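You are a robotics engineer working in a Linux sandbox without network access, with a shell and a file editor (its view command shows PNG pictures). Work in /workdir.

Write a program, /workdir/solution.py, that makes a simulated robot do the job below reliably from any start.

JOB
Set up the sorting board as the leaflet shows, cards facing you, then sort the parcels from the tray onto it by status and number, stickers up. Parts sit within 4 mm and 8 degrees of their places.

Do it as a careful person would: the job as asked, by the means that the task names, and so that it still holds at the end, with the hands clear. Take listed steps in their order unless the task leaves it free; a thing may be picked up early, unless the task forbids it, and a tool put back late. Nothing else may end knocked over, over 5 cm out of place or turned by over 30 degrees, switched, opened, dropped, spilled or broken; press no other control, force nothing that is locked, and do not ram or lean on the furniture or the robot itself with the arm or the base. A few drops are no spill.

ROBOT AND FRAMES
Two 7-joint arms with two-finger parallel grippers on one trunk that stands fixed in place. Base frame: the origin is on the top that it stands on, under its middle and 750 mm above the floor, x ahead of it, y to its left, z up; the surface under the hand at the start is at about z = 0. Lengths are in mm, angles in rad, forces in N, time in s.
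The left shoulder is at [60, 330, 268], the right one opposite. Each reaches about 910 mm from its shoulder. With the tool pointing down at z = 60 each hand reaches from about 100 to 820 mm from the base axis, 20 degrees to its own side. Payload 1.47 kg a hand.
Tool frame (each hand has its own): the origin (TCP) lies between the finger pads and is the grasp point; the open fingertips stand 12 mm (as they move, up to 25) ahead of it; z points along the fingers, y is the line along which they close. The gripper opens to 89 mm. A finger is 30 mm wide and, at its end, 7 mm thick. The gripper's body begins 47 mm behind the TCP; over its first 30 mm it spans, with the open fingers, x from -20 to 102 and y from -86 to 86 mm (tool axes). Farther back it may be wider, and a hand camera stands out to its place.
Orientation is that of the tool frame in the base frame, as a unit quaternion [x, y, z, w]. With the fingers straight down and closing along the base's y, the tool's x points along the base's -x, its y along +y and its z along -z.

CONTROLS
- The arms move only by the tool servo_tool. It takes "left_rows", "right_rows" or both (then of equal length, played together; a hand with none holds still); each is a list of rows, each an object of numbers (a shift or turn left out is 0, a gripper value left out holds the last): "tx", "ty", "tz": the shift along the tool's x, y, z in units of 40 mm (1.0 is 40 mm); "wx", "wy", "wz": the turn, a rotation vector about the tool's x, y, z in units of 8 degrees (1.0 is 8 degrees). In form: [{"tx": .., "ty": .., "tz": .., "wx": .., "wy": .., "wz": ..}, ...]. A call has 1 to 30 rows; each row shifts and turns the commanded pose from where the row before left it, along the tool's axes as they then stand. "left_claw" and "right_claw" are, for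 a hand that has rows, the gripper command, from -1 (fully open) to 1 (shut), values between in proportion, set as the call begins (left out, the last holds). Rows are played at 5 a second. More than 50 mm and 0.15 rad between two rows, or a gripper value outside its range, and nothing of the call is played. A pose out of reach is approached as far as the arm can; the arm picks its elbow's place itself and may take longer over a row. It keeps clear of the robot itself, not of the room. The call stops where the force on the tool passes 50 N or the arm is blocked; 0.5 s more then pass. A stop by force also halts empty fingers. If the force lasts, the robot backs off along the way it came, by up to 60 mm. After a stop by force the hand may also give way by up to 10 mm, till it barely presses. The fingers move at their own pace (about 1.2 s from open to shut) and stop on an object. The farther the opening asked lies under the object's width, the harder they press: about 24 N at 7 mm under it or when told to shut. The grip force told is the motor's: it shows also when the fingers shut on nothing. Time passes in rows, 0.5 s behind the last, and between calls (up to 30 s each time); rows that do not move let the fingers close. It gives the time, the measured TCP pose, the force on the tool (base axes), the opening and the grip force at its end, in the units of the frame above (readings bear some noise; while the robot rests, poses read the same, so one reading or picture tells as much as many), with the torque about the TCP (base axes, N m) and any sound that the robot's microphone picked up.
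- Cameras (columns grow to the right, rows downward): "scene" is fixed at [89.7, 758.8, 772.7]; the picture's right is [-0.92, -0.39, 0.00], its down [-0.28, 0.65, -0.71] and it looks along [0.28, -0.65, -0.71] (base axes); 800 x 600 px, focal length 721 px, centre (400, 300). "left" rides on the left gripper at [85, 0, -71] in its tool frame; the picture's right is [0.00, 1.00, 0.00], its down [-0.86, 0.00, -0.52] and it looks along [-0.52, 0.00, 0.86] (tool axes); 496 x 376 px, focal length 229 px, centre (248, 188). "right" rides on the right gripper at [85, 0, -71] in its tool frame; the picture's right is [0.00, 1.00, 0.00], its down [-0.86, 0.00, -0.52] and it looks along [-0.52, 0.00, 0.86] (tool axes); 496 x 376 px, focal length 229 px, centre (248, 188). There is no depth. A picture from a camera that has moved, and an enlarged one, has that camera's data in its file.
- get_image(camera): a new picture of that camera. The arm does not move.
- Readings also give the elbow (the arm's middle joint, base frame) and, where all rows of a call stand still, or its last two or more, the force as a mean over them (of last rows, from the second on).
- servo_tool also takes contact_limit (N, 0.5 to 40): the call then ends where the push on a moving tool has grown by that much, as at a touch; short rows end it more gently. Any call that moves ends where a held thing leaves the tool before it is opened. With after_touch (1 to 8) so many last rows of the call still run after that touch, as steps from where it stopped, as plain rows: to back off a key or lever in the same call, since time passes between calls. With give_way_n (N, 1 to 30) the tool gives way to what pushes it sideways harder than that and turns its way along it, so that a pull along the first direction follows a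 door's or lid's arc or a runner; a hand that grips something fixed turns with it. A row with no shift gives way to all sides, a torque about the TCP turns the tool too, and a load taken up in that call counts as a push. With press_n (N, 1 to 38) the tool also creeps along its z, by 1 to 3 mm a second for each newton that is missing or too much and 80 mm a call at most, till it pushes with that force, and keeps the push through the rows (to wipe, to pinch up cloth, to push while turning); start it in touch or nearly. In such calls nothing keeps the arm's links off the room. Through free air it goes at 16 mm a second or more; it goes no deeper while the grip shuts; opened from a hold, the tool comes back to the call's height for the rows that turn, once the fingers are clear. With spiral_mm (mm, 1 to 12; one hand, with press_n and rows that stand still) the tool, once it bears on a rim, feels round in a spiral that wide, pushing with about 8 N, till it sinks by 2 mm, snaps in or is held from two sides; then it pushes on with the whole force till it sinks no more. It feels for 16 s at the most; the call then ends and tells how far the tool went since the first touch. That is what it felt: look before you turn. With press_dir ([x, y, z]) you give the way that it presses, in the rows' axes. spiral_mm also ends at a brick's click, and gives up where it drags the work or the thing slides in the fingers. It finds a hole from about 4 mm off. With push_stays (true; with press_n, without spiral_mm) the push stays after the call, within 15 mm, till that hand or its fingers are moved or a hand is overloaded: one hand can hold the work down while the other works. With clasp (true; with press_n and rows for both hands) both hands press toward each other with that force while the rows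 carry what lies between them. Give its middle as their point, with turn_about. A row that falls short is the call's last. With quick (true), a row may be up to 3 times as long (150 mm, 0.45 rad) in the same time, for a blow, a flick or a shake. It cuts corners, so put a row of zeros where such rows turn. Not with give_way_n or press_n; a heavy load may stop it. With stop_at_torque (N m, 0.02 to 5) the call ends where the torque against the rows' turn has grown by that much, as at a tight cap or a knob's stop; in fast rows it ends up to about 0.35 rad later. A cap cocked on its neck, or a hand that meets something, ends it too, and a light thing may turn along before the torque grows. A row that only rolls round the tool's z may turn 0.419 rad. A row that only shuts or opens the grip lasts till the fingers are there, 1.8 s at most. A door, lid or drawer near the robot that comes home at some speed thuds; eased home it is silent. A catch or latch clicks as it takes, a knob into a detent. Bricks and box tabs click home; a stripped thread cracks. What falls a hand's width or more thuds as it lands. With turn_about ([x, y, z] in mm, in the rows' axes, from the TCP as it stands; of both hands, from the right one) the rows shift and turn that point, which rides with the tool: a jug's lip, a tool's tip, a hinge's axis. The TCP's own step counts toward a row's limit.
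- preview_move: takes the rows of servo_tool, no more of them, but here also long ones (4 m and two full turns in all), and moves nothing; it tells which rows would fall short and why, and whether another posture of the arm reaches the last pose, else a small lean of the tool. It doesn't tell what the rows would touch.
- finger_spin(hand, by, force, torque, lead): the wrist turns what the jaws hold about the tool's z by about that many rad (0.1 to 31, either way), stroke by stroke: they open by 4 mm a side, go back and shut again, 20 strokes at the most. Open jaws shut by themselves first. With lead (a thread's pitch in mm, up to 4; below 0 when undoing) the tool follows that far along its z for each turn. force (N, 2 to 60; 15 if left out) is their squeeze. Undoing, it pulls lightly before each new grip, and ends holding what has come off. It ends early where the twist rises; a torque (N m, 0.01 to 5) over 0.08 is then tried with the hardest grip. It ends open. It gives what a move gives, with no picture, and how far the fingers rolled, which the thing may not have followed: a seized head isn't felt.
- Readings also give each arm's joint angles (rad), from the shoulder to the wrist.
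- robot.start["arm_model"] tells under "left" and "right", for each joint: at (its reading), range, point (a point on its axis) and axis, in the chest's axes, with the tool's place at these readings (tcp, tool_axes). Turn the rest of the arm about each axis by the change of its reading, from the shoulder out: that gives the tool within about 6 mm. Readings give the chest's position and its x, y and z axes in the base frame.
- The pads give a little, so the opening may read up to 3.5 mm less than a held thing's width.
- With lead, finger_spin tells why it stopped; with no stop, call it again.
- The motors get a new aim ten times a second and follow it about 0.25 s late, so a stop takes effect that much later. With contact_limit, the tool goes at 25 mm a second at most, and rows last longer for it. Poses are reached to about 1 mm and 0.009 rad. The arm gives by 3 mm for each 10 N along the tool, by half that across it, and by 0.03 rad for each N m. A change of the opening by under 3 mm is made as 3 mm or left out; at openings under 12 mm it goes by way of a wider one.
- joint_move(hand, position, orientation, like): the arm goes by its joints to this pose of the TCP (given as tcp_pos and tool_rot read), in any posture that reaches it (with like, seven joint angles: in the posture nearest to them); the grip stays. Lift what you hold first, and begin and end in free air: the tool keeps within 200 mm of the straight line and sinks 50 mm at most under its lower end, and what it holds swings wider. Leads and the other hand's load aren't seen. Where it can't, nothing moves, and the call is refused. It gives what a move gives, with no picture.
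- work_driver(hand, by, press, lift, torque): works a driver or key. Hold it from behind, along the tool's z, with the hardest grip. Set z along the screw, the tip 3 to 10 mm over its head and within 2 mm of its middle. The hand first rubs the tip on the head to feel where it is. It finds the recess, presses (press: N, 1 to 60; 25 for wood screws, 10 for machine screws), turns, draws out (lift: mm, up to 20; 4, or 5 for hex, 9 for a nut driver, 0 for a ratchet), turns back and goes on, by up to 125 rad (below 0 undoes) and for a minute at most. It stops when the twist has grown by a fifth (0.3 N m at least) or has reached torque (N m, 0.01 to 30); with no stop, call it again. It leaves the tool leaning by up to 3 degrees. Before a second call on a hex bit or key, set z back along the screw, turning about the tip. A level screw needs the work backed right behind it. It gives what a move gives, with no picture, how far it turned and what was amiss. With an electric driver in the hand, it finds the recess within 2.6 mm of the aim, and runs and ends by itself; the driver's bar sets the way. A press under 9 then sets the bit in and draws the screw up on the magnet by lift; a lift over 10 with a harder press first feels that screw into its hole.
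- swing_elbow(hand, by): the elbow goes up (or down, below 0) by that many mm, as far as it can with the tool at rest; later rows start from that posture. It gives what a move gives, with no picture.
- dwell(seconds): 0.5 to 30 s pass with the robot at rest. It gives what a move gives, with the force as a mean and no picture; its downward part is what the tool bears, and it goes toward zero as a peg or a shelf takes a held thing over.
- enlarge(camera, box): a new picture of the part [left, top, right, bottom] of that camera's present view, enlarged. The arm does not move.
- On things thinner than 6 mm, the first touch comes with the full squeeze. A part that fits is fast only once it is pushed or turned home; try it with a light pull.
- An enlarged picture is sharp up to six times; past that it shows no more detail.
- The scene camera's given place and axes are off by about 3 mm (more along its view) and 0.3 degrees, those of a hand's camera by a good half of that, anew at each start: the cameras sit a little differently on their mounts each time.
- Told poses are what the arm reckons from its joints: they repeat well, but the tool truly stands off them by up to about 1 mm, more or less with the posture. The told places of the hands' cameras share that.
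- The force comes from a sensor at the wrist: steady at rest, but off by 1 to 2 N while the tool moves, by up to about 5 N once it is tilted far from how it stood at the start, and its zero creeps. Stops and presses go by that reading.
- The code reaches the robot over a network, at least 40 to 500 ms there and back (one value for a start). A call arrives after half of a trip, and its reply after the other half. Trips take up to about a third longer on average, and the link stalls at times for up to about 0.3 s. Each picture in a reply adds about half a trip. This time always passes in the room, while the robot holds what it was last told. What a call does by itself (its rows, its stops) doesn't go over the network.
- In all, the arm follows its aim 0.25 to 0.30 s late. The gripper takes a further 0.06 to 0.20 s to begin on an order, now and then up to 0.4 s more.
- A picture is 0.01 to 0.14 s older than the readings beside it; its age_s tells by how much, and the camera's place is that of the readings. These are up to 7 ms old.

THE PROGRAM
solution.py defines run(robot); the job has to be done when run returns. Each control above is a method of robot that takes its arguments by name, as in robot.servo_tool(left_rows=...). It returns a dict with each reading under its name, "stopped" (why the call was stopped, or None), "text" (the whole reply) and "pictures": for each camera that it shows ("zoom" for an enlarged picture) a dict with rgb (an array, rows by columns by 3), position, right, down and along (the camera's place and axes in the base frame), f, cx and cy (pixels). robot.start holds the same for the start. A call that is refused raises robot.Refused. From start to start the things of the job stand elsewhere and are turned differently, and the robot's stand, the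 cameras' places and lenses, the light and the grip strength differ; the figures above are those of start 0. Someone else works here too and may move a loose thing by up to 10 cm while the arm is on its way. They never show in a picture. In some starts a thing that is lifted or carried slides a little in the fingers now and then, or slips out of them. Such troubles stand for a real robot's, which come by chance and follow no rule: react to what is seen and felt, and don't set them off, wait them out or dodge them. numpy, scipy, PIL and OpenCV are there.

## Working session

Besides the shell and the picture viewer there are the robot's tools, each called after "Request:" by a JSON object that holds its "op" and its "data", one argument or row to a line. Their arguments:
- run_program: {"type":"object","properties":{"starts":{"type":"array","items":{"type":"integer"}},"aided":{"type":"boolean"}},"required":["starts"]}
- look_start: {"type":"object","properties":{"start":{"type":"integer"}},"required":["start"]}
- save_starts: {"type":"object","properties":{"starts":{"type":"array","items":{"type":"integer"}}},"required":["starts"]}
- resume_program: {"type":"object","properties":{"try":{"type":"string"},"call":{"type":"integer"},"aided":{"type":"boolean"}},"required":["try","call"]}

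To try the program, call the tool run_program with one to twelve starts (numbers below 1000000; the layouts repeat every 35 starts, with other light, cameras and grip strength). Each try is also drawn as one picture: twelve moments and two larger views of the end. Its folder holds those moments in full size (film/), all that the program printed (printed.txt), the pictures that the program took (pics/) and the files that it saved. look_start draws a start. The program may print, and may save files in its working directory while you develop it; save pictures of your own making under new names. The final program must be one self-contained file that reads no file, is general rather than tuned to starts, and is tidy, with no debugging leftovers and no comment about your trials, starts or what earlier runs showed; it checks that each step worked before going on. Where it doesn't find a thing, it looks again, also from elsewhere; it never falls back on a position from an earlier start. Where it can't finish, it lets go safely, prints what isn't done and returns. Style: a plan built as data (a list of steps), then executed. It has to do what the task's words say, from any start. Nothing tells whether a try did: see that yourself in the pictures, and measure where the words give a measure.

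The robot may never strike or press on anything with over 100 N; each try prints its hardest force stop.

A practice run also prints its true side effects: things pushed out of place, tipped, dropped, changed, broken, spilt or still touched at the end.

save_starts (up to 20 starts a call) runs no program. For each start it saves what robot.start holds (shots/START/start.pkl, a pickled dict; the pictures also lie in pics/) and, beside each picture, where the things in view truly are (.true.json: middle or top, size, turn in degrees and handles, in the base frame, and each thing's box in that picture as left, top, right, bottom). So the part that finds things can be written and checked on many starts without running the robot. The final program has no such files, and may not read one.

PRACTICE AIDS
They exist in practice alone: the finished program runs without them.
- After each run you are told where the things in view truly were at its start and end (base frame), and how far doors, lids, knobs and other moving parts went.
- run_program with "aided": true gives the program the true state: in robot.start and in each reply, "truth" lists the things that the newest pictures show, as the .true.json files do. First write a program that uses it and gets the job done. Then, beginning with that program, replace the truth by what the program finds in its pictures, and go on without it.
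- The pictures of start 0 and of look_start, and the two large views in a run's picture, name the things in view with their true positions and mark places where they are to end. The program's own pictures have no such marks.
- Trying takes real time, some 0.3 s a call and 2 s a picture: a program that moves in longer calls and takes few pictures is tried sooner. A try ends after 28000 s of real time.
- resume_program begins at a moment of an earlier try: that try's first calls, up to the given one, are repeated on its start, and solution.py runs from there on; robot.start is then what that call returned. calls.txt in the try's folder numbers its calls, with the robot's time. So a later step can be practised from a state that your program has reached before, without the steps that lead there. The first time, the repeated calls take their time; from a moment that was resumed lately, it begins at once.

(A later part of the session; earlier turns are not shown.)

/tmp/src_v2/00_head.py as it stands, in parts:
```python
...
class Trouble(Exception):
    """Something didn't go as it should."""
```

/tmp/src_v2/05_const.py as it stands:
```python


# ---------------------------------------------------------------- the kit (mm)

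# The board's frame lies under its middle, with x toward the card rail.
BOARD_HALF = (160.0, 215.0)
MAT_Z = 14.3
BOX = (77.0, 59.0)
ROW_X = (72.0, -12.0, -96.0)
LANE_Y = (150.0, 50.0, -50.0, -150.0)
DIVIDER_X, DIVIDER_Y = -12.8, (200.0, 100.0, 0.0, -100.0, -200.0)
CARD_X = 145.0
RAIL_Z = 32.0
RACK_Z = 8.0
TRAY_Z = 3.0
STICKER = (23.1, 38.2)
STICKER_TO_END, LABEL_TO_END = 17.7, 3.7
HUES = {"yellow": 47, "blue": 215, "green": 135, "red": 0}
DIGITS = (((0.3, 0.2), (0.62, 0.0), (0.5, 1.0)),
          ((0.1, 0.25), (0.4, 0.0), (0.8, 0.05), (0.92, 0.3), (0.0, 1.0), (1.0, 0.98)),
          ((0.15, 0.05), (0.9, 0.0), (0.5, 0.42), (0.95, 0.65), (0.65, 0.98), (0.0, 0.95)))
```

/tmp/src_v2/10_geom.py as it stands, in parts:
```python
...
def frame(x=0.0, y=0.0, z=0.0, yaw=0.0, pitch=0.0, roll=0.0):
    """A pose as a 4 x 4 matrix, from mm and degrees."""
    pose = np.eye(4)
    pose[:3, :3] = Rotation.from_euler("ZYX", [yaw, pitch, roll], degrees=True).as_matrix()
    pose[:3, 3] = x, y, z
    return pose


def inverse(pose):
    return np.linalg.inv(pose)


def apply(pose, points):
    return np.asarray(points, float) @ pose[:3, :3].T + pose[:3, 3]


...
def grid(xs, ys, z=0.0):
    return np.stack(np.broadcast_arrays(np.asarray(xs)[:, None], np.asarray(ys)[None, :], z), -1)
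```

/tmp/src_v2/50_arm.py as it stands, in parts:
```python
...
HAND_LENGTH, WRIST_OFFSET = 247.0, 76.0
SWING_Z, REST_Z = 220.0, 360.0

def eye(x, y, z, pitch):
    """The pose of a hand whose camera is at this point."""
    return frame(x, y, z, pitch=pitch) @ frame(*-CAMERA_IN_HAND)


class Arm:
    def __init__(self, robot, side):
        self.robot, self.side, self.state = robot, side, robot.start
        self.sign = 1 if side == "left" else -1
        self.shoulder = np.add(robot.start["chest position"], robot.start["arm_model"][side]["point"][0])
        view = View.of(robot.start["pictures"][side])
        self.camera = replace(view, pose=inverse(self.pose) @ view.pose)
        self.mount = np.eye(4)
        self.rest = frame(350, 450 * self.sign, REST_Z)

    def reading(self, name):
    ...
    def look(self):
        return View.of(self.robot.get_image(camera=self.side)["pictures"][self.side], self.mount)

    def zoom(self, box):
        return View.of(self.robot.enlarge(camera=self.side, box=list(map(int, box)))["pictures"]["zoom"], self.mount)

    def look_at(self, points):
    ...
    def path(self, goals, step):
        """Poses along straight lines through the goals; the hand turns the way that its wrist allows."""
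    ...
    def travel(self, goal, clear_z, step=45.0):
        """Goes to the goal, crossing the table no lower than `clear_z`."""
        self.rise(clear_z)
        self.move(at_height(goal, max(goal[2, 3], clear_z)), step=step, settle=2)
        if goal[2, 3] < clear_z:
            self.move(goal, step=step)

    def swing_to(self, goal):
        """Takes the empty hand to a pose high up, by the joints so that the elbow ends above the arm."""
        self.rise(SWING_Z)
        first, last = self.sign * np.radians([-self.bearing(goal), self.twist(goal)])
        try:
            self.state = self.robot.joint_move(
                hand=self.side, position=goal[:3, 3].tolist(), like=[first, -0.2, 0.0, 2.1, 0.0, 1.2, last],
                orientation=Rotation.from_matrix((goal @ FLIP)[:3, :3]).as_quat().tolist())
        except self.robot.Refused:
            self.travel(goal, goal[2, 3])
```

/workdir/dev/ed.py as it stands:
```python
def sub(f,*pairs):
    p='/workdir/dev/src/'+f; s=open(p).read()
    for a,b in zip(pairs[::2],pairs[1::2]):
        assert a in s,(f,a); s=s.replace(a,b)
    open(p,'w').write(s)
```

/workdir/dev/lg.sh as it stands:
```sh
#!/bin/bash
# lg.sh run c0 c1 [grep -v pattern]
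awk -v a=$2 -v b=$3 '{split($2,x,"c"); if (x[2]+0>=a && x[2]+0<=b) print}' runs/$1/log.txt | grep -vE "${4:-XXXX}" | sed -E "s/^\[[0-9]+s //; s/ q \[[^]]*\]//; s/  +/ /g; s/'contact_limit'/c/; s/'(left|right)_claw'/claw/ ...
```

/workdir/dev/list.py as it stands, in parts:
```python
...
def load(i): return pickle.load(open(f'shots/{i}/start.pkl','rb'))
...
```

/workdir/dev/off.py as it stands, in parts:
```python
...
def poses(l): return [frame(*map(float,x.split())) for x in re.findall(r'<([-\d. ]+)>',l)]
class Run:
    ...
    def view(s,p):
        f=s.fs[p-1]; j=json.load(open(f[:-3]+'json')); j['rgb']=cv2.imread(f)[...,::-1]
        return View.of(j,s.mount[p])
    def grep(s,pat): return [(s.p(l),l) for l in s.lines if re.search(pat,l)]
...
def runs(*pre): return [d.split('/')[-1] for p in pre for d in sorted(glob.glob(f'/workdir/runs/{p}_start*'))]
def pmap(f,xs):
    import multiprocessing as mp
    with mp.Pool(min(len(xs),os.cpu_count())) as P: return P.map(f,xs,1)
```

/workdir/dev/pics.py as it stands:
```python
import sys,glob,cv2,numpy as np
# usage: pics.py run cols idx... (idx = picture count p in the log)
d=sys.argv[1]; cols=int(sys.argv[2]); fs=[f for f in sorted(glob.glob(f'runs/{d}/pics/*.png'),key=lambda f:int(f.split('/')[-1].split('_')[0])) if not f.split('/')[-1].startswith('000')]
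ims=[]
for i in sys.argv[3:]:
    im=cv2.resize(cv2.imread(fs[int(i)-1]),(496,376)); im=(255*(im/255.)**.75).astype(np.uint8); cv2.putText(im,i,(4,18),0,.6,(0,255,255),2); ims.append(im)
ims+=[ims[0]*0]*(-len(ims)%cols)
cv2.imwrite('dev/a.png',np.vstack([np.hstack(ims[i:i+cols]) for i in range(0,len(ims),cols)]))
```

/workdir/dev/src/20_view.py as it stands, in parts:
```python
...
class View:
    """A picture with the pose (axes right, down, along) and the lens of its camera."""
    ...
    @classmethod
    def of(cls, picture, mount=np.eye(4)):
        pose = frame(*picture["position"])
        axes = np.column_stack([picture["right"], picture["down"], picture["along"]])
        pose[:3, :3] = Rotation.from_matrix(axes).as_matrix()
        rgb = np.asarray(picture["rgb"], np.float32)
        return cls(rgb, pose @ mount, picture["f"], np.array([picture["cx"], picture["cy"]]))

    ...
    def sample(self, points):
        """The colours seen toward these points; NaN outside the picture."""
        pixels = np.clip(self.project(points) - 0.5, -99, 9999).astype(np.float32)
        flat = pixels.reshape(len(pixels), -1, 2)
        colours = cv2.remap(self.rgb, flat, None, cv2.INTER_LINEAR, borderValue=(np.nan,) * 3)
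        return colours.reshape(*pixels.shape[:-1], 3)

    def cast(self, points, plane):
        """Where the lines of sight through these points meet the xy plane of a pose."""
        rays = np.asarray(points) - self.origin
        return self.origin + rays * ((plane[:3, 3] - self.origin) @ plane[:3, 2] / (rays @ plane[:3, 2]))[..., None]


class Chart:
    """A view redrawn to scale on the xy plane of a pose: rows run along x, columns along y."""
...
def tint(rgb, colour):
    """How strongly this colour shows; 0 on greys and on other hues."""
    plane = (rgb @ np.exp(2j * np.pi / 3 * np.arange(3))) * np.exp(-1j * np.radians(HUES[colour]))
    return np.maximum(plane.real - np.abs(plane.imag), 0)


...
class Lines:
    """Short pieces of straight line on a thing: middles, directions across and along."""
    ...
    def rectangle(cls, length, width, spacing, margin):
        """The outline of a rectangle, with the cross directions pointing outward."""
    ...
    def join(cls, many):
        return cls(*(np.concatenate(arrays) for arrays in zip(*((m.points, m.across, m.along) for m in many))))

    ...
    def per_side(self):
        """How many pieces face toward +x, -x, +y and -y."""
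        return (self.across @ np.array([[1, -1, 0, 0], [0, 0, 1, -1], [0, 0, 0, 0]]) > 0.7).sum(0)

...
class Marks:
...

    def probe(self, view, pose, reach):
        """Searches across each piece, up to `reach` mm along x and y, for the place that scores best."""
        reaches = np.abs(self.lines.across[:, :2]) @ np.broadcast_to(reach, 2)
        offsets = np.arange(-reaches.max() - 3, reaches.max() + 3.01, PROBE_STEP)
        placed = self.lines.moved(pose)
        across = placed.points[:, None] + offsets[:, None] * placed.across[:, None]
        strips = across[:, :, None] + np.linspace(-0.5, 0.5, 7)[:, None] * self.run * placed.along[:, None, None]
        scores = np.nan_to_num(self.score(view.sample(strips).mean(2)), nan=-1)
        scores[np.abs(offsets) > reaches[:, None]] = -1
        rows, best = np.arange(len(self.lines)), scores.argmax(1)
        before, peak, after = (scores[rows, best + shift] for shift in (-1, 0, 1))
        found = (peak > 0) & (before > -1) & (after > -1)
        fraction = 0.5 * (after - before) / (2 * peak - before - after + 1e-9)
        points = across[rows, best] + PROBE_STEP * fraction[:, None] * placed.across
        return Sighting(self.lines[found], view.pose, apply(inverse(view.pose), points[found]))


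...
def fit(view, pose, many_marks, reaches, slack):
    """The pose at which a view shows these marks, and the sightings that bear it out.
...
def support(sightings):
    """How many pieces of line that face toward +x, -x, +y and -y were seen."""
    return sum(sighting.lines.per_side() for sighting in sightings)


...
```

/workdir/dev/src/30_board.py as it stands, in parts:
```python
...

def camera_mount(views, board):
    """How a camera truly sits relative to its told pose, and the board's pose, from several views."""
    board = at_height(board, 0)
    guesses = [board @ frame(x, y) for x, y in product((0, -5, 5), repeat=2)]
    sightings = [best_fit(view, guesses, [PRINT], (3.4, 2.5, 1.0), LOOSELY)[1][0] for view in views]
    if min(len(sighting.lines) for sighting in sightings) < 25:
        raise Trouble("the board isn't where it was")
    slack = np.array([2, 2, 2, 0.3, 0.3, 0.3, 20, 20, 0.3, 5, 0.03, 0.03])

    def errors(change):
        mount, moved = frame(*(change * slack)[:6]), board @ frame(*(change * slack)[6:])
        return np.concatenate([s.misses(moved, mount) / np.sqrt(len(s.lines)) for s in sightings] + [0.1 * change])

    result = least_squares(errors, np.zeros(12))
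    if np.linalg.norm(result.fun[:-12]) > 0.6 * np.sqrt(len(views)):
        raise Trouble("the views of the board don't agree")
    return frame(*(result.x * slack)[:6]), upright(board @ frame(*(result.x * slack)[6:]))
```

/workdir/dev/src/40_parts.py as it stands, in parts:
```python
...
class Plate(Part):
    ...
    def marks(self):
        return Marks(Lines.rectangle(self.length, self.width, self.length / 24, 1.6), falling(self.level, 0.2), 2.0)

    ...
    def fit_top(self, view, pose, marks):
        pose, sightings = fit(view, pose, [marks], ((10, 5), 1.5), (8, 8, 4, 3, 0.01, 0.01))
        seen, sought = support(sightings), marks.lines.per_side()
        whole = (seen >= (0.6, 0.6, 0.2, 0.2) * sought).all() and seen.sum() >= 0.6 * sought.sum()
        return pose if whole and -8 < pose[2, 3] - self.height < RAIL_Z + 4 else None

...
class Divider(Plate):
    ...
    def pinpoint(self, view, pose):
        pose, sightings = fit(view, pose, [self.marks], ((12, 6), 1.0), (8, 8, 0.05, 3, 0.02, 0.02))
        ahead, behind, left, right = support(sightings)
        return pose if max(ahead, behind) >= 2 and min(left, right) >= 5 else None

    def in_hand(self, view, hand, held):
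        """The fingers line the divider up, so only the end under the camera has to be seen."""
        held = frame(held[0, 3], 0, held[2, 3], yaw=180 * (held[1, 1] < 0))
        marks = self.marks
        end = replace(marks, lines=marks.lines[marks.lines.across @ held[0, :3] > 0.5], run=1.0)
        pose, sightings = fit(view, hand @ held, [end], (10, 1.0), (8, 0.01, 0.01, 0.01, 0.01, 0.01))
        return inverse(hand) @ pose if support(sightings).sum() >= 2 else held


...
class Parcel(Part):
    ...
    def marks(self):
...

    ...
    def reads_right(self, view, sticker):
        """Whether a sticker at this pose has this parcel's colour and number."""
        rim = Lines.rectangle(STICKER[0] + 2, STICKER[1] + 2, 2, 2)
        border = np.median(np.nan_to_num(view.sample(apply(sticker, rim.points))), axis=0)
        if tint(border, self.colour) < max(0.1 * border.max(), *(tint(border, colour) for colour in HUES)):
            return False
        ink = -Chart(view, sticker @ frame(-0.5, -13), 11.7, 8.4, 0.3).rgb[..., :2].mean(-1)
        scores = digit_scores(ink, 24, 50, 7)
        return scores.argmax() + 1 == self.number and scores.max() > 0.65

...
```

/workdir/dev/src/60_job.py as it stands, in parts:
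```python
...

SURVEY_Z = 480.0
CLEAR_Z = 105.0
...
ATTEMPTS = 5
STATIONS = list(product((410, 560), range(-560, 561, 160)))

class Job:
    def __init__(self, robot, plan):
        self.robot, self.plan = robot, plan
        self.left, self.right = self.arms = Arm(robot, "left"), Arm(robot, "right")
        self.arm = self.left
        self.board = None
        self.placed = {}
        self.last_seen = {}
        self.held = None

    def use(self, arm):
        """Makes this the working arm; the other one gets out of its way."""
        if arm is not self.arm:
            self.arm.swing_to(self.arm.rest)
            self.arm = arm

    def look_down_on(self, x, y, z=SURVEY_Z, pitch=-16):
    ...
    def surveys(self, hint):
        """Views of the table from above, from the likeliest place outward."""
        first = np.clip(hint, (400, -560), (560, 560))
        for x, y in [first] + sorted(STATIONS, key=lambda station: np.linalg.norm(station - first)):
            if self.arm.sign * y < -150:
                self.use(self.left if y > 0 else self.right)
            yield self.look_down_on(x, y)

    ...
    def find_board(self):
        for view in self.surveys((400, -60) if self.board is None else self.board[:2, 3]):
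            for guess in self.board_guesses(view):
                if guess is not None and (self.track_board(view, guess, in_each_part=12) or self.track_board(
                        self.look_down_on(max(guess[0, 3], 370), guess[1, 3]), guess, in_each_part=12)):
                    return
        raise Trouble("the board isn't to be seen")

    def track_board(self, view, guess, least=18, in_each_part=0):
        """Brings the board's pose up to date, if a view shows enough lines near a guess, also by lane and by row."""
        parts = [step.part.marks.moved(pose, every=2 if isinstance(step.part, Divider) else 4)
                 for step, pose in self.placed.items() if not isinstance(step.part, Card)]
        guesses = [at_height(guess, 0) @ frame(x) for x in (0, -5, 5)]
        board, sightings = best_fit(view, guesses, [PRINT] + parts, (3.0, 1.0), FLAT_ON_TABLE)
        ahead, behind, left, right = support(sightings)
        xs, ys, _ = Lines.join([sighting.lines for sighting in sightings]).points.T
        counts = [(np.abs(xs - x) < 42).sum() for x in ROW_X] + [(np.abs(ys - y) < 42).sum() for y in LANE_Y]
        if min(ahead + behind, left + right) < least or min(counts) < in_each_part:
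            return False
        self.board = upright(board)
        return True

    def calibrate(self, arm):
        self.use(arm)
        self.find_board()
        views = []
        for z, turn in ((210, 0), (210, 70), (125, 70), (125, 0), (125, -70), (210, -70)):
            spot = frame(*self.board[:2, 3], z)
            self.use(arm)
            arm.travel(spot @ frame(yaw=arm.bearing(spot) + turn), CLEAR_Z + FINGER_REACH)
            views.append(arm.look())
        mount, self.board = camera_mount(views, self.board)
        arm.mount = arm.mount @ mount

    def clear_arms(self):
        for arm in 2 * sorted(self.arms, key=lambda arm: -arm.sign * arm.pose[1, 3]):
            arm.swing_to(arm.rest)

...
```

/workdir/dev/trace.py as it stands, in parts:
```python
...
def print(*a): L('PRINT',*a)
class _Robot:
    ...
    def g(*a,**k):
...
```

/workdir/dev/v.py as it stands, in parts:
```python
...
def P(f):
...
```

View /workdir/dev/a.png

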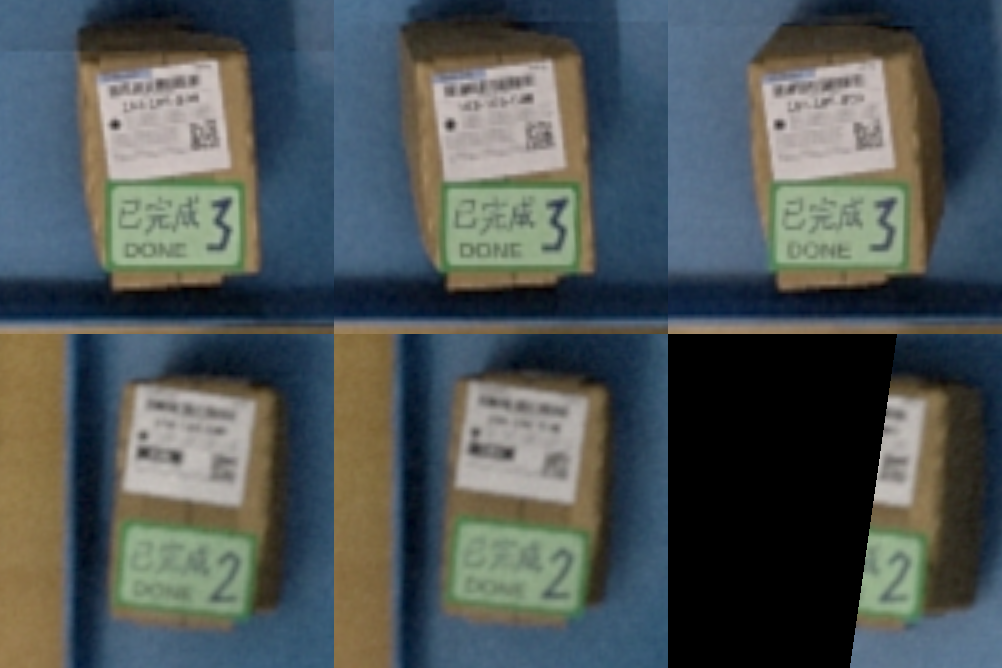

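```bash
cd /workdir && W=130 dev/lg.sh 016_start59 518 570 'TRUTH' | cut -c1-75; python3 dev/pics.py 016_start59 3 186 190 194 196 198 200; python3 - <<'E'
import cv2,numpy as np
a=cv2.imread('/workdir/dev/a.png'); s=cv2.imread('/workdir/runs/016_start59/pics/000_scene.png')
import glob
f=sorted(glob.glob('/workdir/runs/016_start59/film/*'))[9]; t=cv2.imread(f)
b=np.hstack([cv2.resize(s,(744,558)),cv2.resize(t,(744,558))])
cv2.imwrite('/workdir/dev/a.png',cv2.resize(np.vstack([a,b]),None,fx=.85,fy=.85))
E
```

```text
c518 p179] . j r 0 <349.9 -450.4 360.2 0 0 0.1> F [ 0.2 -0.3 -1. ] w 88.80
c519 p179] . j l 0 <338.1 206.5 388.8 0.2 -15.9 0.1> F [ 0.4 0.4 -0.6] w 88
c522 p181] . j l 0 <347.8 239.9 388.4 0.2 -15.7 0> F [ 0.7 0.2 -1.1] w 88.8
c525 p183] . j l 0 <347.6 80.6 388.4 0 -16 -0.1> F [ 0.6 0.5 -1. ] w 88.80
c528 p185] . j l 0 <497.5 239.2 388.2 -0.1 -16 0.1> F [ 0.6 0.5 -1.2] w 88.
c531 p187] . j l 0 <348.6 400.1 388.3 0 -15.9 0> F [ 0.6 0.2 -1.1] w 88.80
c534 p189] . j l 0 <498 81.6 388.8 0.2 -16.2 0.1> F [ 0.8 0.4 -1. ] w 88.80
c537 p191] . j l 0 <498.3 399.2 388.3 -0.1 -16 0> F [ 0.7 0.6 -1. ] w 88.80
c540 p193] . j l 0 <348 -79.7 388.7 0.1 -16 0> F [ 0.8 0.3 -0.8] w 88.80
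c543 p195] . j l 0 <497.9 -80.1 388.3 0 -16 0.1> F [ 0.5 0.7 -1.1] w 88.80
c546 p197] . j l 0 <439.2 475.3 401.7 -5.3 -13.9 -0.7> F [ 1. -2.9 -1.9] w 
c549 p199] . j l 0 <450.7 478.7 405 -3.9 -14.9 0.3> F [-0.6 -2. -0.9] w 82.
c552 p201] . j l 0 <349.4 450.4 360.9 0 0 -0.2> F [ 0.6 0.5 -1.1] w 79.20 s
c553 p201] . j r 0 <347.7 -239.9 388.8 -0.1 -16 0> F [ 0.2 -0.3 -0.4] w 88.
c556 p203] . j r 0 <497.1 -239.9 387.9 -0.1 -16 0.1> F [ 0.2 -0.4 -0.9] w 8
c559 p205] . j r 0 <347.1 -400.4 388.2 -0.2 -15.9 0.3> F [ 0.3 -0.2 -0.9] w
c562 p207] . j r 0 <497.8 -400 388.1 0 -15.9 0.1> F [ 0.3 -0.2 -1. ] w 88.8
c565 p209] . j r 0 <348.6 -559.8 388 -0.3 -16.1 0.2> F [ 0.2 -0.4 -0.8] w 8
c568 p211] . j r 0 <496.9 -560.5 389.3 0.1 -16.1 -0.1> F [ 0.2 -0.4 -1. ] w
c570 p213] PRINT green parcel 2: no green parcel 2 is to be seen
c570 p213] >> put green parcel 2
```

View /workdir/dev/a.png

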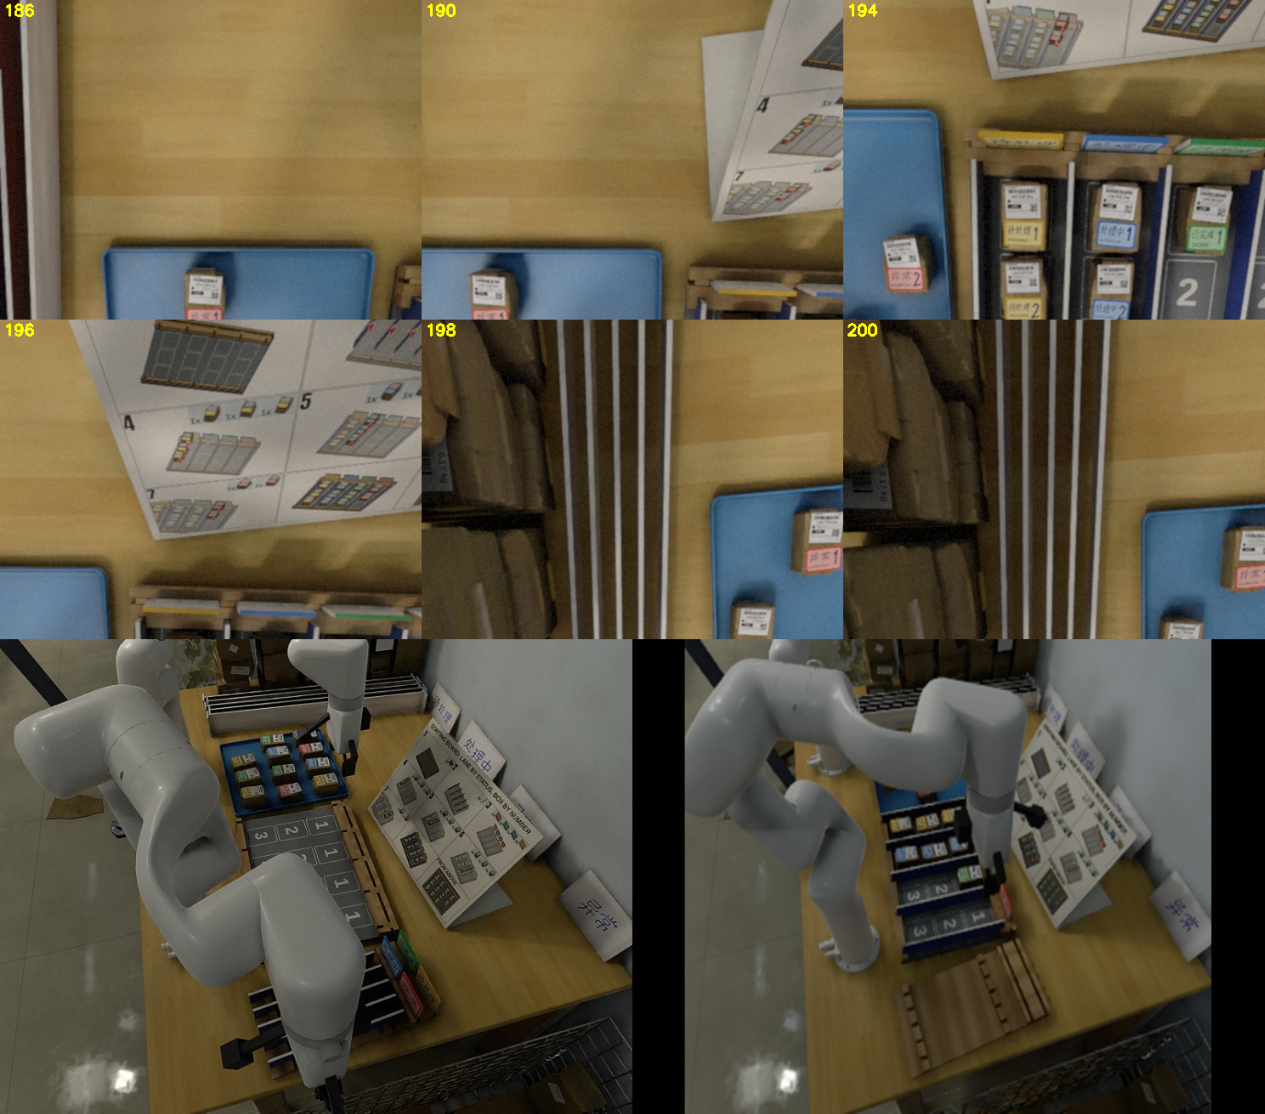

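```bash
cd /workdir && cat > dev/t3.py <<'E'
from off import *
def hs(c):
    z=c@np.exp(2j*np.pi/3*np.arange(3)); return np.degrees(np.angle(z)), abs(z)/c.max()
def go(d):
    R=Run(d); g=R.grep('camera_mount')
    p,l=g[0]; b=poses(l)[-1]; v=R.view(p-5)
    px=v.sample(apply(b,grid(np.arange(-130,110,1.),np.arange(-190,190,1.),MAT_Z))).reshape(-1,3); px=px[np.isfinite(px[:,0])]
    mat=np.median(px,0); 
    cols={}
    for p,l in R.grep(r'find +\w+ parcel'):
        c=re.search(r'find +(\w+)',l)[1]; v=R.view(p); s=poses(l)[0]@frame(-17.5)
        cols.setdefault(c,[]).append(np.median(Chart(v,s,11,18,1).rgb.reshape(-1,3),0))
        cols.setdefault('white',[]).append(np.percentile(Chart(v,s@frame(30),8,12,1).rgb.reshape(-1,3),70,axis=0))
    return d,mat,cols
res=pmap(go,runs('015','016')); pickle.dump(res,open('/tmp/col.pkl','wb'))
ref=np.mean([m/m.mean() for d,m,c in res],0); print(ref)
for d,m,c in res:
    if len(c)<5: continue
    w=np.median(c['white'],0); g=ref/m*m.mean()
    print(d[4:].ljust(8),np.round(m),np.round(w/w.mean(),2),np.round(w*g/w.mean(),2),'|',*['%d/%.2f'%hs(np.median(c[k],0)) for k in HUES],'|',*['%d/%.2f'%hs(np.median(c[k],0)*g) for k in HUES])
E
python3 dev/t3.py
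```

```text
[0.96 1.01 1.03]
start12  [62. 67. 72.] [0.96 0.99 1.04] [0.99 1.   1.01] | 51/0.32 -146/0.29 134/0.20 0/0.25 | 49/0.36 -148/0.24 120/0.20 6/0.28
start13  [61. 65. 66.] [0.98 1.01 1.01] [0.98 1.   1.02] | 52/0.36 -151/0.26 124/0.22 7/0.27 | 51/0.36 -149/0.26 125/0.21 6/0.27
start15  [78. 81. 79.] [1.   1.01 0.99] [0.97 1.   1.03] | 49/0.41 -151/0.22 115/0.22 9/0.31 | 51/0.37 -147/0.27 127/0.21 4/0.27
start17  [61. 62. 61.] [1.02 1.   0.98] [0.97 1.   1.03] | 46/0.38 -148/0.21 109/0.21 8/0.32 | 52/0.35 -148/0.27 126/0.22 5/0.27
start18  [62. 68. 74.] [0.94 1.   1.06] [0.99 1.   1.01] | 54/0.34 -147/0.31 138/0.22 -1/0.23 | 49/0.39 -149/0.25 120/0.21 6/0.28
start19  [78. 82. 83.] [0.98 1.   1.01] [0.98 1.   1.02] | 51/0.38 -149/0.25 123/0.22 6/0.28 | 51/0.37 -148/0.26 125/0.21 5/0.27
start20  [84. 84. 84.] [1.02 0.99 0.98] [0.97 1.   1.02] | 46/0.41 -146/0.21 109/0.20 7/0.32 | 52/0.38 -148/0.26 125/0.21 5/0.26
start21  [61. 65. 67.] [0.98 1.01 1.02] [0.99 1.   1.01] | 53/0.38 -150/0.26 125/0.22 6/0.26 | 51/0.38 -148/0.25 123/0.21 6/0.28
start22  [90. 92. 93.] [1.01 0.99 1.  ] [0.98 1.   1.02] | 48/0.39 -147/0.23 115/0.20 5/0.29 | 52/0.37 -148/0.26 125/0.21 4/0.26
start7   [65. 69. 69.] [0.99 1.01 0.99] [0.98 1.   1.01] | 51/0.39 -153/0.23 119/0.23 9/0.29 | 51/0.38 -149/0.25 124/0.21 5/0.28
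start23  [76. 78. 81.] [0.99 0.99 1.02] [0.98 1.   1.02] | 48/0.37 -145/0.25 122/0.19 3/0.28 | 51/0.37 -149/0.25 124/0.21 5/0.26
start26  [61. 68. 75.] [0.93 0.99 1.07] [0.99 1.   1.01] | 55/0.32 -146/0.33 145/0.22 -4/0.21 | 49/0.38 -149/0.25 122/0.21 6/0.28
start30  [61. 65. 69.] [0.97 0.99 1.04] [0.99 1.   1.01] | 51/0.34 -146/0.27 130/0.21 2/0.26 | 50/0.37 -148/0.25 122/0.22 6/0.28
start31  [58. 68. 74.] [0.91 1.01 1.08] [1.   1.   1.01] | 61/0.31 -148/0.34 146/0.24 -3/0.18 | 49/0.38 -147/0.25 120/0.21 5/0.28
start32  [79. 88. 89.] [0.96 1.02 1.03] [0.98 1.   1.02] | 56/0.35 -152/0.28 129/0.23 7/0.24 | 50/0.36 -148/0.25 123/0.21 5/0.27
start33  [74. 75. 75.] [1.01 1.   0.99] [0.97 1.   1.03] | 47/0.38 -148/0.22 112/0.21 7/0.30 | 51/0.35 -148/0.27 126/0.21 4/0.26
start37  [61. 66. 65.] [0.99 1.02 0.99] [0.99 1.   1.01] | 53/0.41 -155/0.24 117/0.23 11/0.29 | 49/0.38 -147/0.25 121/0.21 5/0.28
start41  [68. 76. 80.] [0.94 1.01 1.05] [0.99 1.   1.02] | 56/0.35 -149/0.30 135/0.22 2/0.22 | 50/0.38 -148/0.25 122/0.21 5/0.27
start59  [78. 78. 77.] [1.02 1.   0.98] [0.97 1.   1.03] | 46/0.41 -149/0.20 110/0.22 8/0.32 | 51/0.37 -148/0.26 128/0.22 4/0.27
start63  [80. 84. 84.] [1.   1.01 1.  ] [0.98 1.   1.02] | 50/0.38 -150/0.23 117/0.21 8/0.28 | 51/0.37 -148/0.25 123/0.20 5/0.27
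start81  [88. 90. 89.] [1.   1.01 0.99] [0.97 1.   1.03] | 49/0.38 -150/0.23 115/0.21 8/0.29 | 51/0.35 -148/0.26 126/0.21 4/0.26
```

```bash
cd /workdir && F='TRUTH (small|lane|sort)|\. j|] +fit'; W=140 dev/lg.sh 016_start33 60 72 "$F" | grep -vE '\. s r [0-9]+ <'; echo; W=140 dev/lg.sh 016_start41 78 92 "$F" | grep -vE '\. s r [0-9]+ <'; echo;  W=140 dev/lg.sh 016_start41 111 134 "$F" | grep -vE '\. s r [0-9]+ <'; echo; W=140 dev/lg.sh 016_start81 276 286 'TRUTH (small|short)|\. j'
```

```text
c60 p20] . s r 1 {claw: 1} <380.3 -275.4 43.4 3.9 0.1 -0.2> F [ 0.1 -0.1 0.1] w 4.80
c60 p20] TRUTH short divider 329 -279 31 -86 0 5 278 45
c60 p20] TRUTH short divider 339 -414 31 -86 0 5 278 45
c60 p20] pick divider <327.1 -279.4 52.8 4.1 0 0> <53 0 -9 0 0 0> -> <327.3 -279.1 52.8 4.1 0 0>
c61 p20] TRUTH short divider 329 -279 128 -86 0 5 278 45
c62 p20] TRUTH short divider 348 201 128 -92 0 5 278 45
c63 p21] bfit <352.3 0.2 0 -2.3 0 0> -> <352.8 0.2 0.5 -2.3 0 -0.2> [36 28 42 42] [36 28 42 42]
c64 p21] TRUTH short divider 349 201 128 -93 1 5 278 45
c65 p22] in_hand divider <-53.1 -0.1 9.3 0.2 -0.1 0.2> -> <-52.6 0 9.3 0 0 0>
c66 p22] TRUTH short divider 348 202 100 -92 0 5 278 45
c67 p22] . s r 9 {c: 6} <400 198.2 73.5 -2.2 0.2 0> F [-0.2 -0.2 0.2] w 4.80
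c67 p22] TRUTH short divider 348 201 61 -92 0 5 278 45
c68 p22] . s r 21 {c: 4} <401 198.1 53.6 -1.9 0.9 0.1> F [0.1 0. 1.1] w 4.80 stopped in row 17 TOUCH
c68 p22] TRUTH short divider 349 201 44 -92 3 5 278 45
c68 p22] lower <400.5 198.5 50.5 -2.3 0 0> 23 -> 3.06
c69 p22] . s r 1 {claw: 0.49} <400.7 198 53.5 -2.5 -0.1 0.1> F [-0.4 -0.4 0. ] w 22.80
c69 p22] TRUTH short divider 349 203 44 -92 6 5 278 45
c71 p22] . s r 1 {claw: -1} <400.7 197.5 135.2 -2.6 -0.1 0.1> F [-0.1 0.1 0.2] w 88.70

c79 p27] . s r 9 {c: 6} <393.9 -267.1 48 5.5 0 0> F [ 0.2 0.1 -0.4] w 23.90
c80 p27] . s r 1 {claw: 1} <393.9 -267.1 48 5.5 0 0> F [ 0.1 0.2 -0.3] w 4.90
c80 p27] TRUTH short divider 343 -272 40 -84 4 5 278 45
c80 p27] pick divider <344.4 -272 57.4 5.7 0 0> <53 0 -9 0 0 0> -> <341.8 -272.4 58.3 5.7 0 0>
c81 p27] TRUTH short divider 344 -272 132 -84 4 5 278 45
c82 p27] TRUTH short divider 109 17 131 0 4 5 278 45
c83 p28] bfit <310.1 29.3 0 90.6 0 0> -> <310.2 29.4 0 90.6 0 0> [31 38 42 42] [31 38 42 42]
c84 p28] TRUTH short divider 109 16 131 0 4 5 278 45
c85 p29] in_hand divider <-52.4 -0.3 10.3 0.2 0 0> -> <-50.7 0 10.3 0 0 0>
c86 p29] TRUTH short divider 111 14 102 1 4 5 278 45
c87 p29] . s r 9 {c: 6} <109.8 65.3 71.2 90.8 -0.1 -0.1> F [ 0.1 -0.3 -0.1] w 4.90
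c87 p29] TRUTH short divider 110 15 63 1 4 5 278 45
c88 p29] . s r 21 {c: 4} <110.3 65.8 54.2 90.4 0 0.2> F [ 0. 0.1 -0.2] w 4.90 stopped in row 14 TOUCH
c88 p29] TRUTH short divider 110 15 46 0 4 5 278 45
c88 p29] lower <109.8 65.2 49 90.6 0 0> 23 -> 5.21
c89 p29] . s r 1 {claw: 0.49} <110.3 65.6 54.1 90.4 0 0.2> F [ 0.1 0. -0.4] w 22.80
c91 p29] . s r 1 {claw: -1} <110.2 65.4 135.1 90.4 0 0.2> F [ 0.2 -0.1 -0.3] w 88.90

c111 p39] . s r 1 {claw: 1} <110.2 79.1 58.4 90.3 0 0> F [ 0.4 0. -0.4] w 4.90
c111 p39] pick divider <110.1 17.3 67.3 93.1 0 0> <53 0 -9 0 0 0> -> <110.4 25.7 67.3 90.3 0 0>
c112 p39] TRUTH short divider 110 15 105 1 6 5 278 45
c113 p39] TRUTH short divider 110 4 105 0 6 5 278 45
c114 p40] bfit <309.9 29.3 0 90.6 0 0> -> <310.1 28.9 0 90.6 0 0> [32 37 42 42] [32 37 42 42]
c115 p40] TRUTH short divider 109 4 104 1 6 5 278 45
c116 p41] in_hand divider <-53.4 0.1 8.9 0 0 0> -> <-58.4 0 8.9 0 0 0>
c117 p41] TRUTH short divider 111 8 77 1 6 5 278 45
c118 p41] . s r 9 {c: 6} <109.2 75 76.4 90.6 0.5 0> F [0.4 2.6 2.4] w 4.90
c118 p41] TRUTH short divider 110 10 44 1 3 5 278 45
c119 p41] . s r 24 {c: 4} <109.7 76 66.6 90.6 -0.2 0> F [ 0.2 0.3 -0.7] w 4.90 stopped in row 9 TOUCH
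c119 p41] TRUTH short divider 110 11 38 1 0 5 278 45
c119 p41] lower <109.6 72.4 50.5 90.6 0 0> 23 -> 16.15
c120 p41] TRUTH short divider 110 11 89 1 1 5 278 45
c121 p41] TRUTH short divider 101 7 89 1 0 5 278 45
c122 p41] . s r 30 {c: 11} <100.6 72.6 82.4 90.5 -0.2 -0.1> F [ 0.4 -0.8 0.9] w 4.90 stopped in row 22 TOUCH
c122 p41] TRUTH short divider 101 8 53 1 1 5 278 45
c123 p41] TRUTH short divider 101 9 127 1 1 5 278 45
c124 p41] TRUTH short divider 110 6 125 1 1 5 278 45
c125 p42] bfit <310.1 28.9 0 90.6 0 0> -> <310.3 29 0.3 90.6 0 0> [36 42 47 44] [36 42 47 44]
c126 p42] TRUTH short divider 110 8 126 1 1 5 278 45
c127 p43] in_hand divider <-58.4 0 -5.4 0 0 0> -> <-60.6 0 -5.4 0 0 0>
c128 p43] TRUTH short divider 110 9 98 1 0 5 278 45
c129 p43] . s r 9 {c: 6} <110.3 75.4 87.7 90.5 -0.2 0> F [ 0.1 -0.1 -0.9] w 4.90
c129 p43] TRUTH short divider 110 11 58 1 1 5 278 45
c130 p43] . s r 21 {c: 4} <109.4 75.4 67.2 90.8 0.7 -0.2> F [-0.2 0.1 -0.2] w 4.90 stopped in row 16 TOUCH
c130 p43] TRUTH short divider 110 10 41 1 2 5 278 45
c130 p43] lower <109.8 74.7 65 90.6 0 0> 23 -> 2.22
c131 p43] . s r 1 {claw: 0.49} <109.5 75.1 67.2 90.8 0 0> F [ 0.4 0.1 -0.2] w 22.80
c133 p43] . s r 1 {claw: -1} <109.5 75.2 135 90.8 0 0> F [ 0.3 -0.2 -0.6] w 88.90

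c279 p96] fit <493.3 -366.6 78 95.4 0 0> -> (<494.7 -366.8 75.7 94.8 0 0>, ([ 3 3 0 24]))
c280 p96] . s r 5 <344.9 -435.4 388 0.1 -16 -0.1> F [ 0.3 0.1 -0.2] w 88.90
c281 p97] fit <494.7 -366.8 75.7 94.8 0 0> -> (<494.4 -366.4 76 94.8 0 0>, ([ 3 3 0 24]))
c281 p97] find red card -> <494.7 -366.8 75.7 94.8 0 0>
c281 p97] choose_grip red card <494.7 -366.8 75.7 94.8 0 0> -> (right, <0 0 -7 180 0 0>, 0)
c282 p97] . s r 15 <495.4 -366 135.7 -85.4 0.1 0.1> F [ 0.2 -0.3 -0.2] w 88.90
c283 p97] . s r 2 <494.8 -366.9 128.1 -85.2 0.2 0> F [ 0.2 0.2 -0.1] w 88.90
c284 p98] fit <494.7 -366.8 75.7 94.8 0 0> -> (<494.4 -366.2 78.1 95 0 0>, ([ 3 3 3 24]))
c285 p98] . s r 1 <494.8 -366.7 135.5 -85.2 0.1 0.1> F [ 0.4 0. -0.2] w 88.90
c286 p98] . s r 1 {claw: -1} <494.7 -366.7 135.3 -85.2 0.1 0.1> F [ 0.4 0.2 -0.2] w 88.90
c286 p98] PRINT red card: the red card isn't where it was
c286 p98] >> put red card
```

```bash
cd /workdir && cat > /tmp/e.py <<'E'
import sys; sys.path.insert(0,'/workdir/dev')
from ed import sub
sub('05_const.py','HUES = {"yellow": 47, "blue": 215, "green": 135, "red": 0}','MAT_COLOUR = np.array([0.96, 1.01, 1.03])\nHUES = {"yellow": 48, "blue": 214, "green": 130, "red": 2}')
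sub('20_view.py','''    def of(cls, picture, mount=np.eye(4)):''','''    def of(cls, picture, mount=np.eye(4), balance=1.0):''',
'''np.asarray(picture["rgb"], np.float32)''','''(np.asarray(picture["rgb"]) * balance).astype(np.float32)''')
sub('30_board.py','''def camera_mount(''','''def white_balance(view, board):
    """The gains that give the mat its true colour."""
    mat = np.nanmedian(view.sample(apply(board, grid(range(-130, 110, 3), range(-190, 190, 3), MAT_Z))), axis=(0, 1))
    return MAT_COLOUR * mat.mean() / mat


def camera_mount(''')
sub('50_arm.py','''        self.mount = np.eye(4)
        self.rest = frame(350, 450 * self.sign, REST_Z)
''','''        self.mount, self.balance = np.eye(4), np.ones(3)
''','''        return View.of(self.robot.get_image(camera=self.side)["pictures"][self.side], self.mount)
''','''        return View.of(self.robot.get_image(camera=self.side)["pictures"][self.side], self.mount, self.balance)
''','''        return View.of(self.robot.enlarge(camera=self.side, box=list(map(int, box)))["pictures"]["zoom"], self.mount)
''','''        reply = self.robot.enlarge(camera=self.side, box=list(map(int, box)))
        return View.of(reply["pictures"]["zoom"], self.mount, self.balance)
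''','SWING_Z, REST_Z = 220.0, 360.0','SWING_Z = 220.0',
'''            self.travel(goal, goal[2, 3])
''','''            self.travel(goal, goal[2, 3])
        if self.state["stopped"]:
            raise Trouble(self.state["stopped"])
''')
sub('40_parts.py','''        seen, sought = support(sightings), marks.lines.per_side()
        whole = (seen >= (0.6, 0.6, 0.2, 0.2) * sought).all() and seen.sum() >= 0.6 * sought.sum()
''','''        ahead, behind, left, right = support(sightings)
        whole = min(ahead, behind) >= 2 and max(left, right) >= 16
''',
'''        pose, sightings = fit(view, pose, [self.marks], ((12, 6), 1.0), (8, 8, 0.05, 3, 0.02, 0.02))
        ahead, behind, left, right = support(sightings)
        return pose if max(ahead, behind) >= 2 and min(left, right) >= 5 else None
''','''        marks = self.marks.facing((np.sign(apply(inverse(pose), view.origin)[0]), 0, 0), -0.5)
        pose, sightings = fit(view, pose, [marks], ((12, 6), 1.0), (8, 8, 0.05, 3, 0.02, 0.02))
        ahead, behind, left, right = support(sightings)
        return pose if ahead + behind >= 2 and left + right >= 16 else None
''',
'''        marks = self.marks
        end = replace(marks, lines=marks.lines[marks.lines.across @ held[0, :3] > 0.5], run=1.0)
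        pose, sightings = fit(view, hand @ held, [end], (10, 1.0), (8, 0.01, 0.01, 0.01, 0.01, 0.01))
        return inverse(hand) @ pose if support(sightings).sum() >= 2 else held
''','''        end = replace(self.marks.facing(held[0, :3], 0.5), run=1.0)
        pose, sightings = fit(view, hand @ held, [end], (10, 1.0), (8, 0.01, 0.01, 0.01, 0.01, 0.01))
        if support(sightings).sum() < 2:
            return held
        edge = apply(pose, end.lines.points.mean(0))
        top_or_foot = [view.cast(edge, pose @ frame(z=z)) for z in (0, -self.height)]
        held[0, 3] = apply(inverse(hand), top_or_foot)[:, 0].min() - self.length / 2
        return held
''',
'''        marks = self.marks
        pose = self.fit_top(view, pose, replace(marks, lines=marks.lines[marks.lines.across[:, 1] < 0.5]))
''','''        pose = self.fit_top(view, pose, self.marks.facing((0, -1, 0), -0.5))
''',
'''        rim = Lines.rectangle(STICKER[0] + 2, STICKER[1] + 2, 2, 2)
        border = np.median(np.nan_to_num(view.sample(apply(sticker, rim.points))), axis=0)
        if tint(border, self.colour) < max(0.1 * border.max(), *(tint(border, colour) for colour in HUES)):
''','''        panel = np.median(Chart(view, sticker, 10, 17, 1.0).rgb, axis=(0, 1))
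        if tint(panel, self.colour) < max(0.08 * panel.max(), *(tint(panel, colour) for colour in HUES)):
''')
sub('20_view.py','''    def probe(self''','''    def facing(self, direction, least):
        """Those of the marks that face this way, by at least this cosine."""
        return replace(self, lines=self.lines[self.lines.across @ direction > least])

    def probe(self''')
sub('60_job.py','STATIONS = list(product((410, 560), range(-560, 561, 160)))','STATIONS = np.array(list(product((410, 560), range(-480, 481, 160))))',
'SURVEY_Z = 480.0','SURVEY_Z, REST_Z = 480.0, 360.0',
'''        self.board = None
''','''        self.board = frame(400, -80)
''',
'''            self.arm.swing_to(self.arm.rest)
            self.arm = arm
''','''            self.park(self.arm)
            self.arm = arm

    def park(self, arm):
        """Takes an arm to its own side, but not beyond the tray or the rack."""
        arm.swing_to(frame(350, arm.sign * np.clip(540 + arm.sign * self.board[1, 3], 340, self.elbow_room), REST_Z))
''',
'''        self.placed = {}
''','''        self.elbow_room = 370.0
        self.placed = {}
''',
'''        first = np.clip(hint, (400, -560), (560, 560))
        for x, y in [first] + sorted(STATIONS, key=lambda station: np.linalg.norm(station - first)):
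''','''        stations = STATIONS + (0, self.board[1, 3])
        first = np.clip(hint, stations.min(0), stations.max(0))
        for x, y in [first] + sorted(stations, key=lambda station: np.linalg.norm(station - first)):
''',
'self.surveys((400, -60) if self.board is None else self.board[:2, 3])','self.surveys(self.board[:2, 3])',
'''        arm.mount = arm.mount @ mount
''','''        arm.mount, arm.balance = arm.mount @ mount, arm.balance * white_balance(views[0], self.board)
''',
'''            arm.swing_to(arm.rest)''','''            self.park(arm)''',
'''        self.find_board()
        views = []
''','''        self.find_board()
        self.elbow_room = 450.0
        views = []
''')
E
python3 /tmp/e.py && python3 - <<'E'
import pickle,glob,json,numpy as np
rows=[]
for f in sorted(glob.glob('/workdir/shots/*/start.pkl'),key=lambda f:int(f.split('/')[-2])):
    s=pickle.load(open(f,'rb')); d=f[:-9]
    b=None
    for t in glob.glob(d+'**/*.true.json',recursive=True):
        j=json.load(open(t)); j=j if isinstance(j,list) else j.get('things',j)
        for x in j:
            if x['name']=='sorting board': b=x.get('centre') or x.get('middle')
    rows.append(f"{f.split('/')[-2]}: b{b[1] if b else 0:.0f} L{s['left_tcp_pos'][1]:.0f} R{s['right_tcp_pos'][1]:.0f}")
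print('; '.join(rows))
E
```

```text
0: b-96 L67 R-331; 1: b-2 L163 R-100; 2: b-1 L217 R-171; 3: b1 L242 R-112; 4: b11 L167 R-73; 5: b7 L259 R-114; 6: b28 L213 R-122; 7: b-187 L6 R-470; 8: b8 L171 R-125; 9: b0 L178 R-129; 10: b52 L292 R-94; 11: b-5 L208 R-125; 12: b2 L227 R-123; 13: b57 L277 R-71; 14: b-186 L32 R-698; 15: b-94 L71 R-255; 16: b5 L261 R-169; 17: b59 L262 R-110; 18: b-98 L96 R-269; 19: b-91 L84 R-251; 20: b-190 L-16 R-697; 21: b-50 L140 R-149; 22: b5 L638 R-143; 23: b1 L277 R-109; 24: b-194 L16 R-699; 25: b7 L294 R-156; 26: b-43 L211 R-158; 27: b55 L720 R-75; 28: b4 L306 R-125; 29: b4 L222 R-78; 30: b-94 L104 R-312; 31: b2 L230 R-166; 32: b-99 L82 R-253; 33: b2 L288 R-139; 34: b-39 L168 R-221; 35: b-96 L85 R-175; 36: b-2 L220 R-113; 41: b28 L270 R-69; 46: b-5 L341 R-107; 49: b-186 L-37 R-342
```

```bash
cd /workdir && cat > /tmp/e.py <<'E'
import sys; sys.path.insert(0,'/workdir/dev')
from ed import sub
sub('60_job.py','''        self.elbow_room = 370.0
''','','''        self.elbow_room = 450.0
''','','arm.sign * np.clip(540 + arm.sign * self.board[1, 3], 340, self.elbow_room)','np.clip(arm.sign * 450, *self.board[1, 3] + np.array([-560, 560]))',
'self.board = frame(400, -80)','self.board = frame(400, np.clip((self.left.pose[1, 3] + self.right.pose[1, 3]) / 2, -190, 0))')
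E
python3 /tmp/e.py; cat dev/res.py dev/r.py; sed -n 60,70p runs/013_start7/calls.txt | cut -c1-150; grep -E "camera_mount" runs/013_start7/log.txt; ls runs/013_start7/film; cat runs/013_start7/pics/000_scene.json | head -30 | tr -d '\n '
```

```text
# ======== resume harness: RES set below
def _exec(self):
    for arm,m in zip(self.arms,RES['mounts']): arm.mount=frame(*m)
    self.board=frame(*RES['board']); self.arm=self.arms[RES['arm']]
    for i in RES['placed']: s=self.plan[i]; self.placed[s]=s.place@frame(z=s.part.height)
    if 'pre' in RES: RES['pre'](self)
    for i in RES['do']:
        if not self.persist(self.plan[i].label,self.put,self.plan[i]): break
Job.execute=_exec
_ai=Arm.__init__
def _arm_init(self,robot,side):
    if side not in robot.start.get('pictures',{}): robot.start.setdefault('pictures',{})[side]=robot.get_image(camera=side)['pictures'][side]
    robot.start.setdefault('arm_model',{s:{'point':[[60,330*g,0]]} for s,g in (('left',1),('right',-1))})
    _ai(self,robot,side)
Arm.__init__=_arm_init
RES=dict(mounts=[(-1.1,.7,-1.5,.1,0,0),(1,1.4,4.3,0,.1,0)],board=(298,4,0,3.2),arm=0,placed=range(9),do=[9,10])
60 103.0 s servo_tool
61 105.5 s servo_tool
62 107.1 s servo_tool
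63 108.8 s servo_tool
64 112.5 s servo_tool
65 113.8 s servo_tool
66 115.7 s servo_tool
67 117.9 s servo_tool
68 118.0 s enlarge
69 118.3 s enlarge
70 118.9 s enlarge
[45s c27 p8]    camera_mount (, , , , , ) <336.4 -187.0 1.1 0.0 0.0 0.0> -> (<0.3 0.5 0.9 0.1 0.1 -0.1>, <335.6 -187.7 1.1 -0.1 0.0 0.0>)
[87s c51 p16]    camera_mount (, , , , , ) <335.1 -187.7 -2.3 -0.2 0.0 0.0> -> (<-0.7 0.1 -0.2 -0.0 -0.1 0.1>, <335.4 -186.2 -2.3 -0.2 0.0 0.0>)
00_0s.png
01_25s.png
02_51s.png
03_73s.png
04_102s.png
05_132s.png
06_167s.png
07_208s.png
08_258s.png
09_306s.png
10_382s.png
11_468s.png
{"position":[16.9,-960.1,669.8],"right":[0.8858,-0.464,0.0],"down":[-0.2948,-0.5627,-0.7723],"along":[0.3584,0.6841,-0.6353],"f":595.2,"cx":400.0,"cy":300.0,"age_s":0.115}
```

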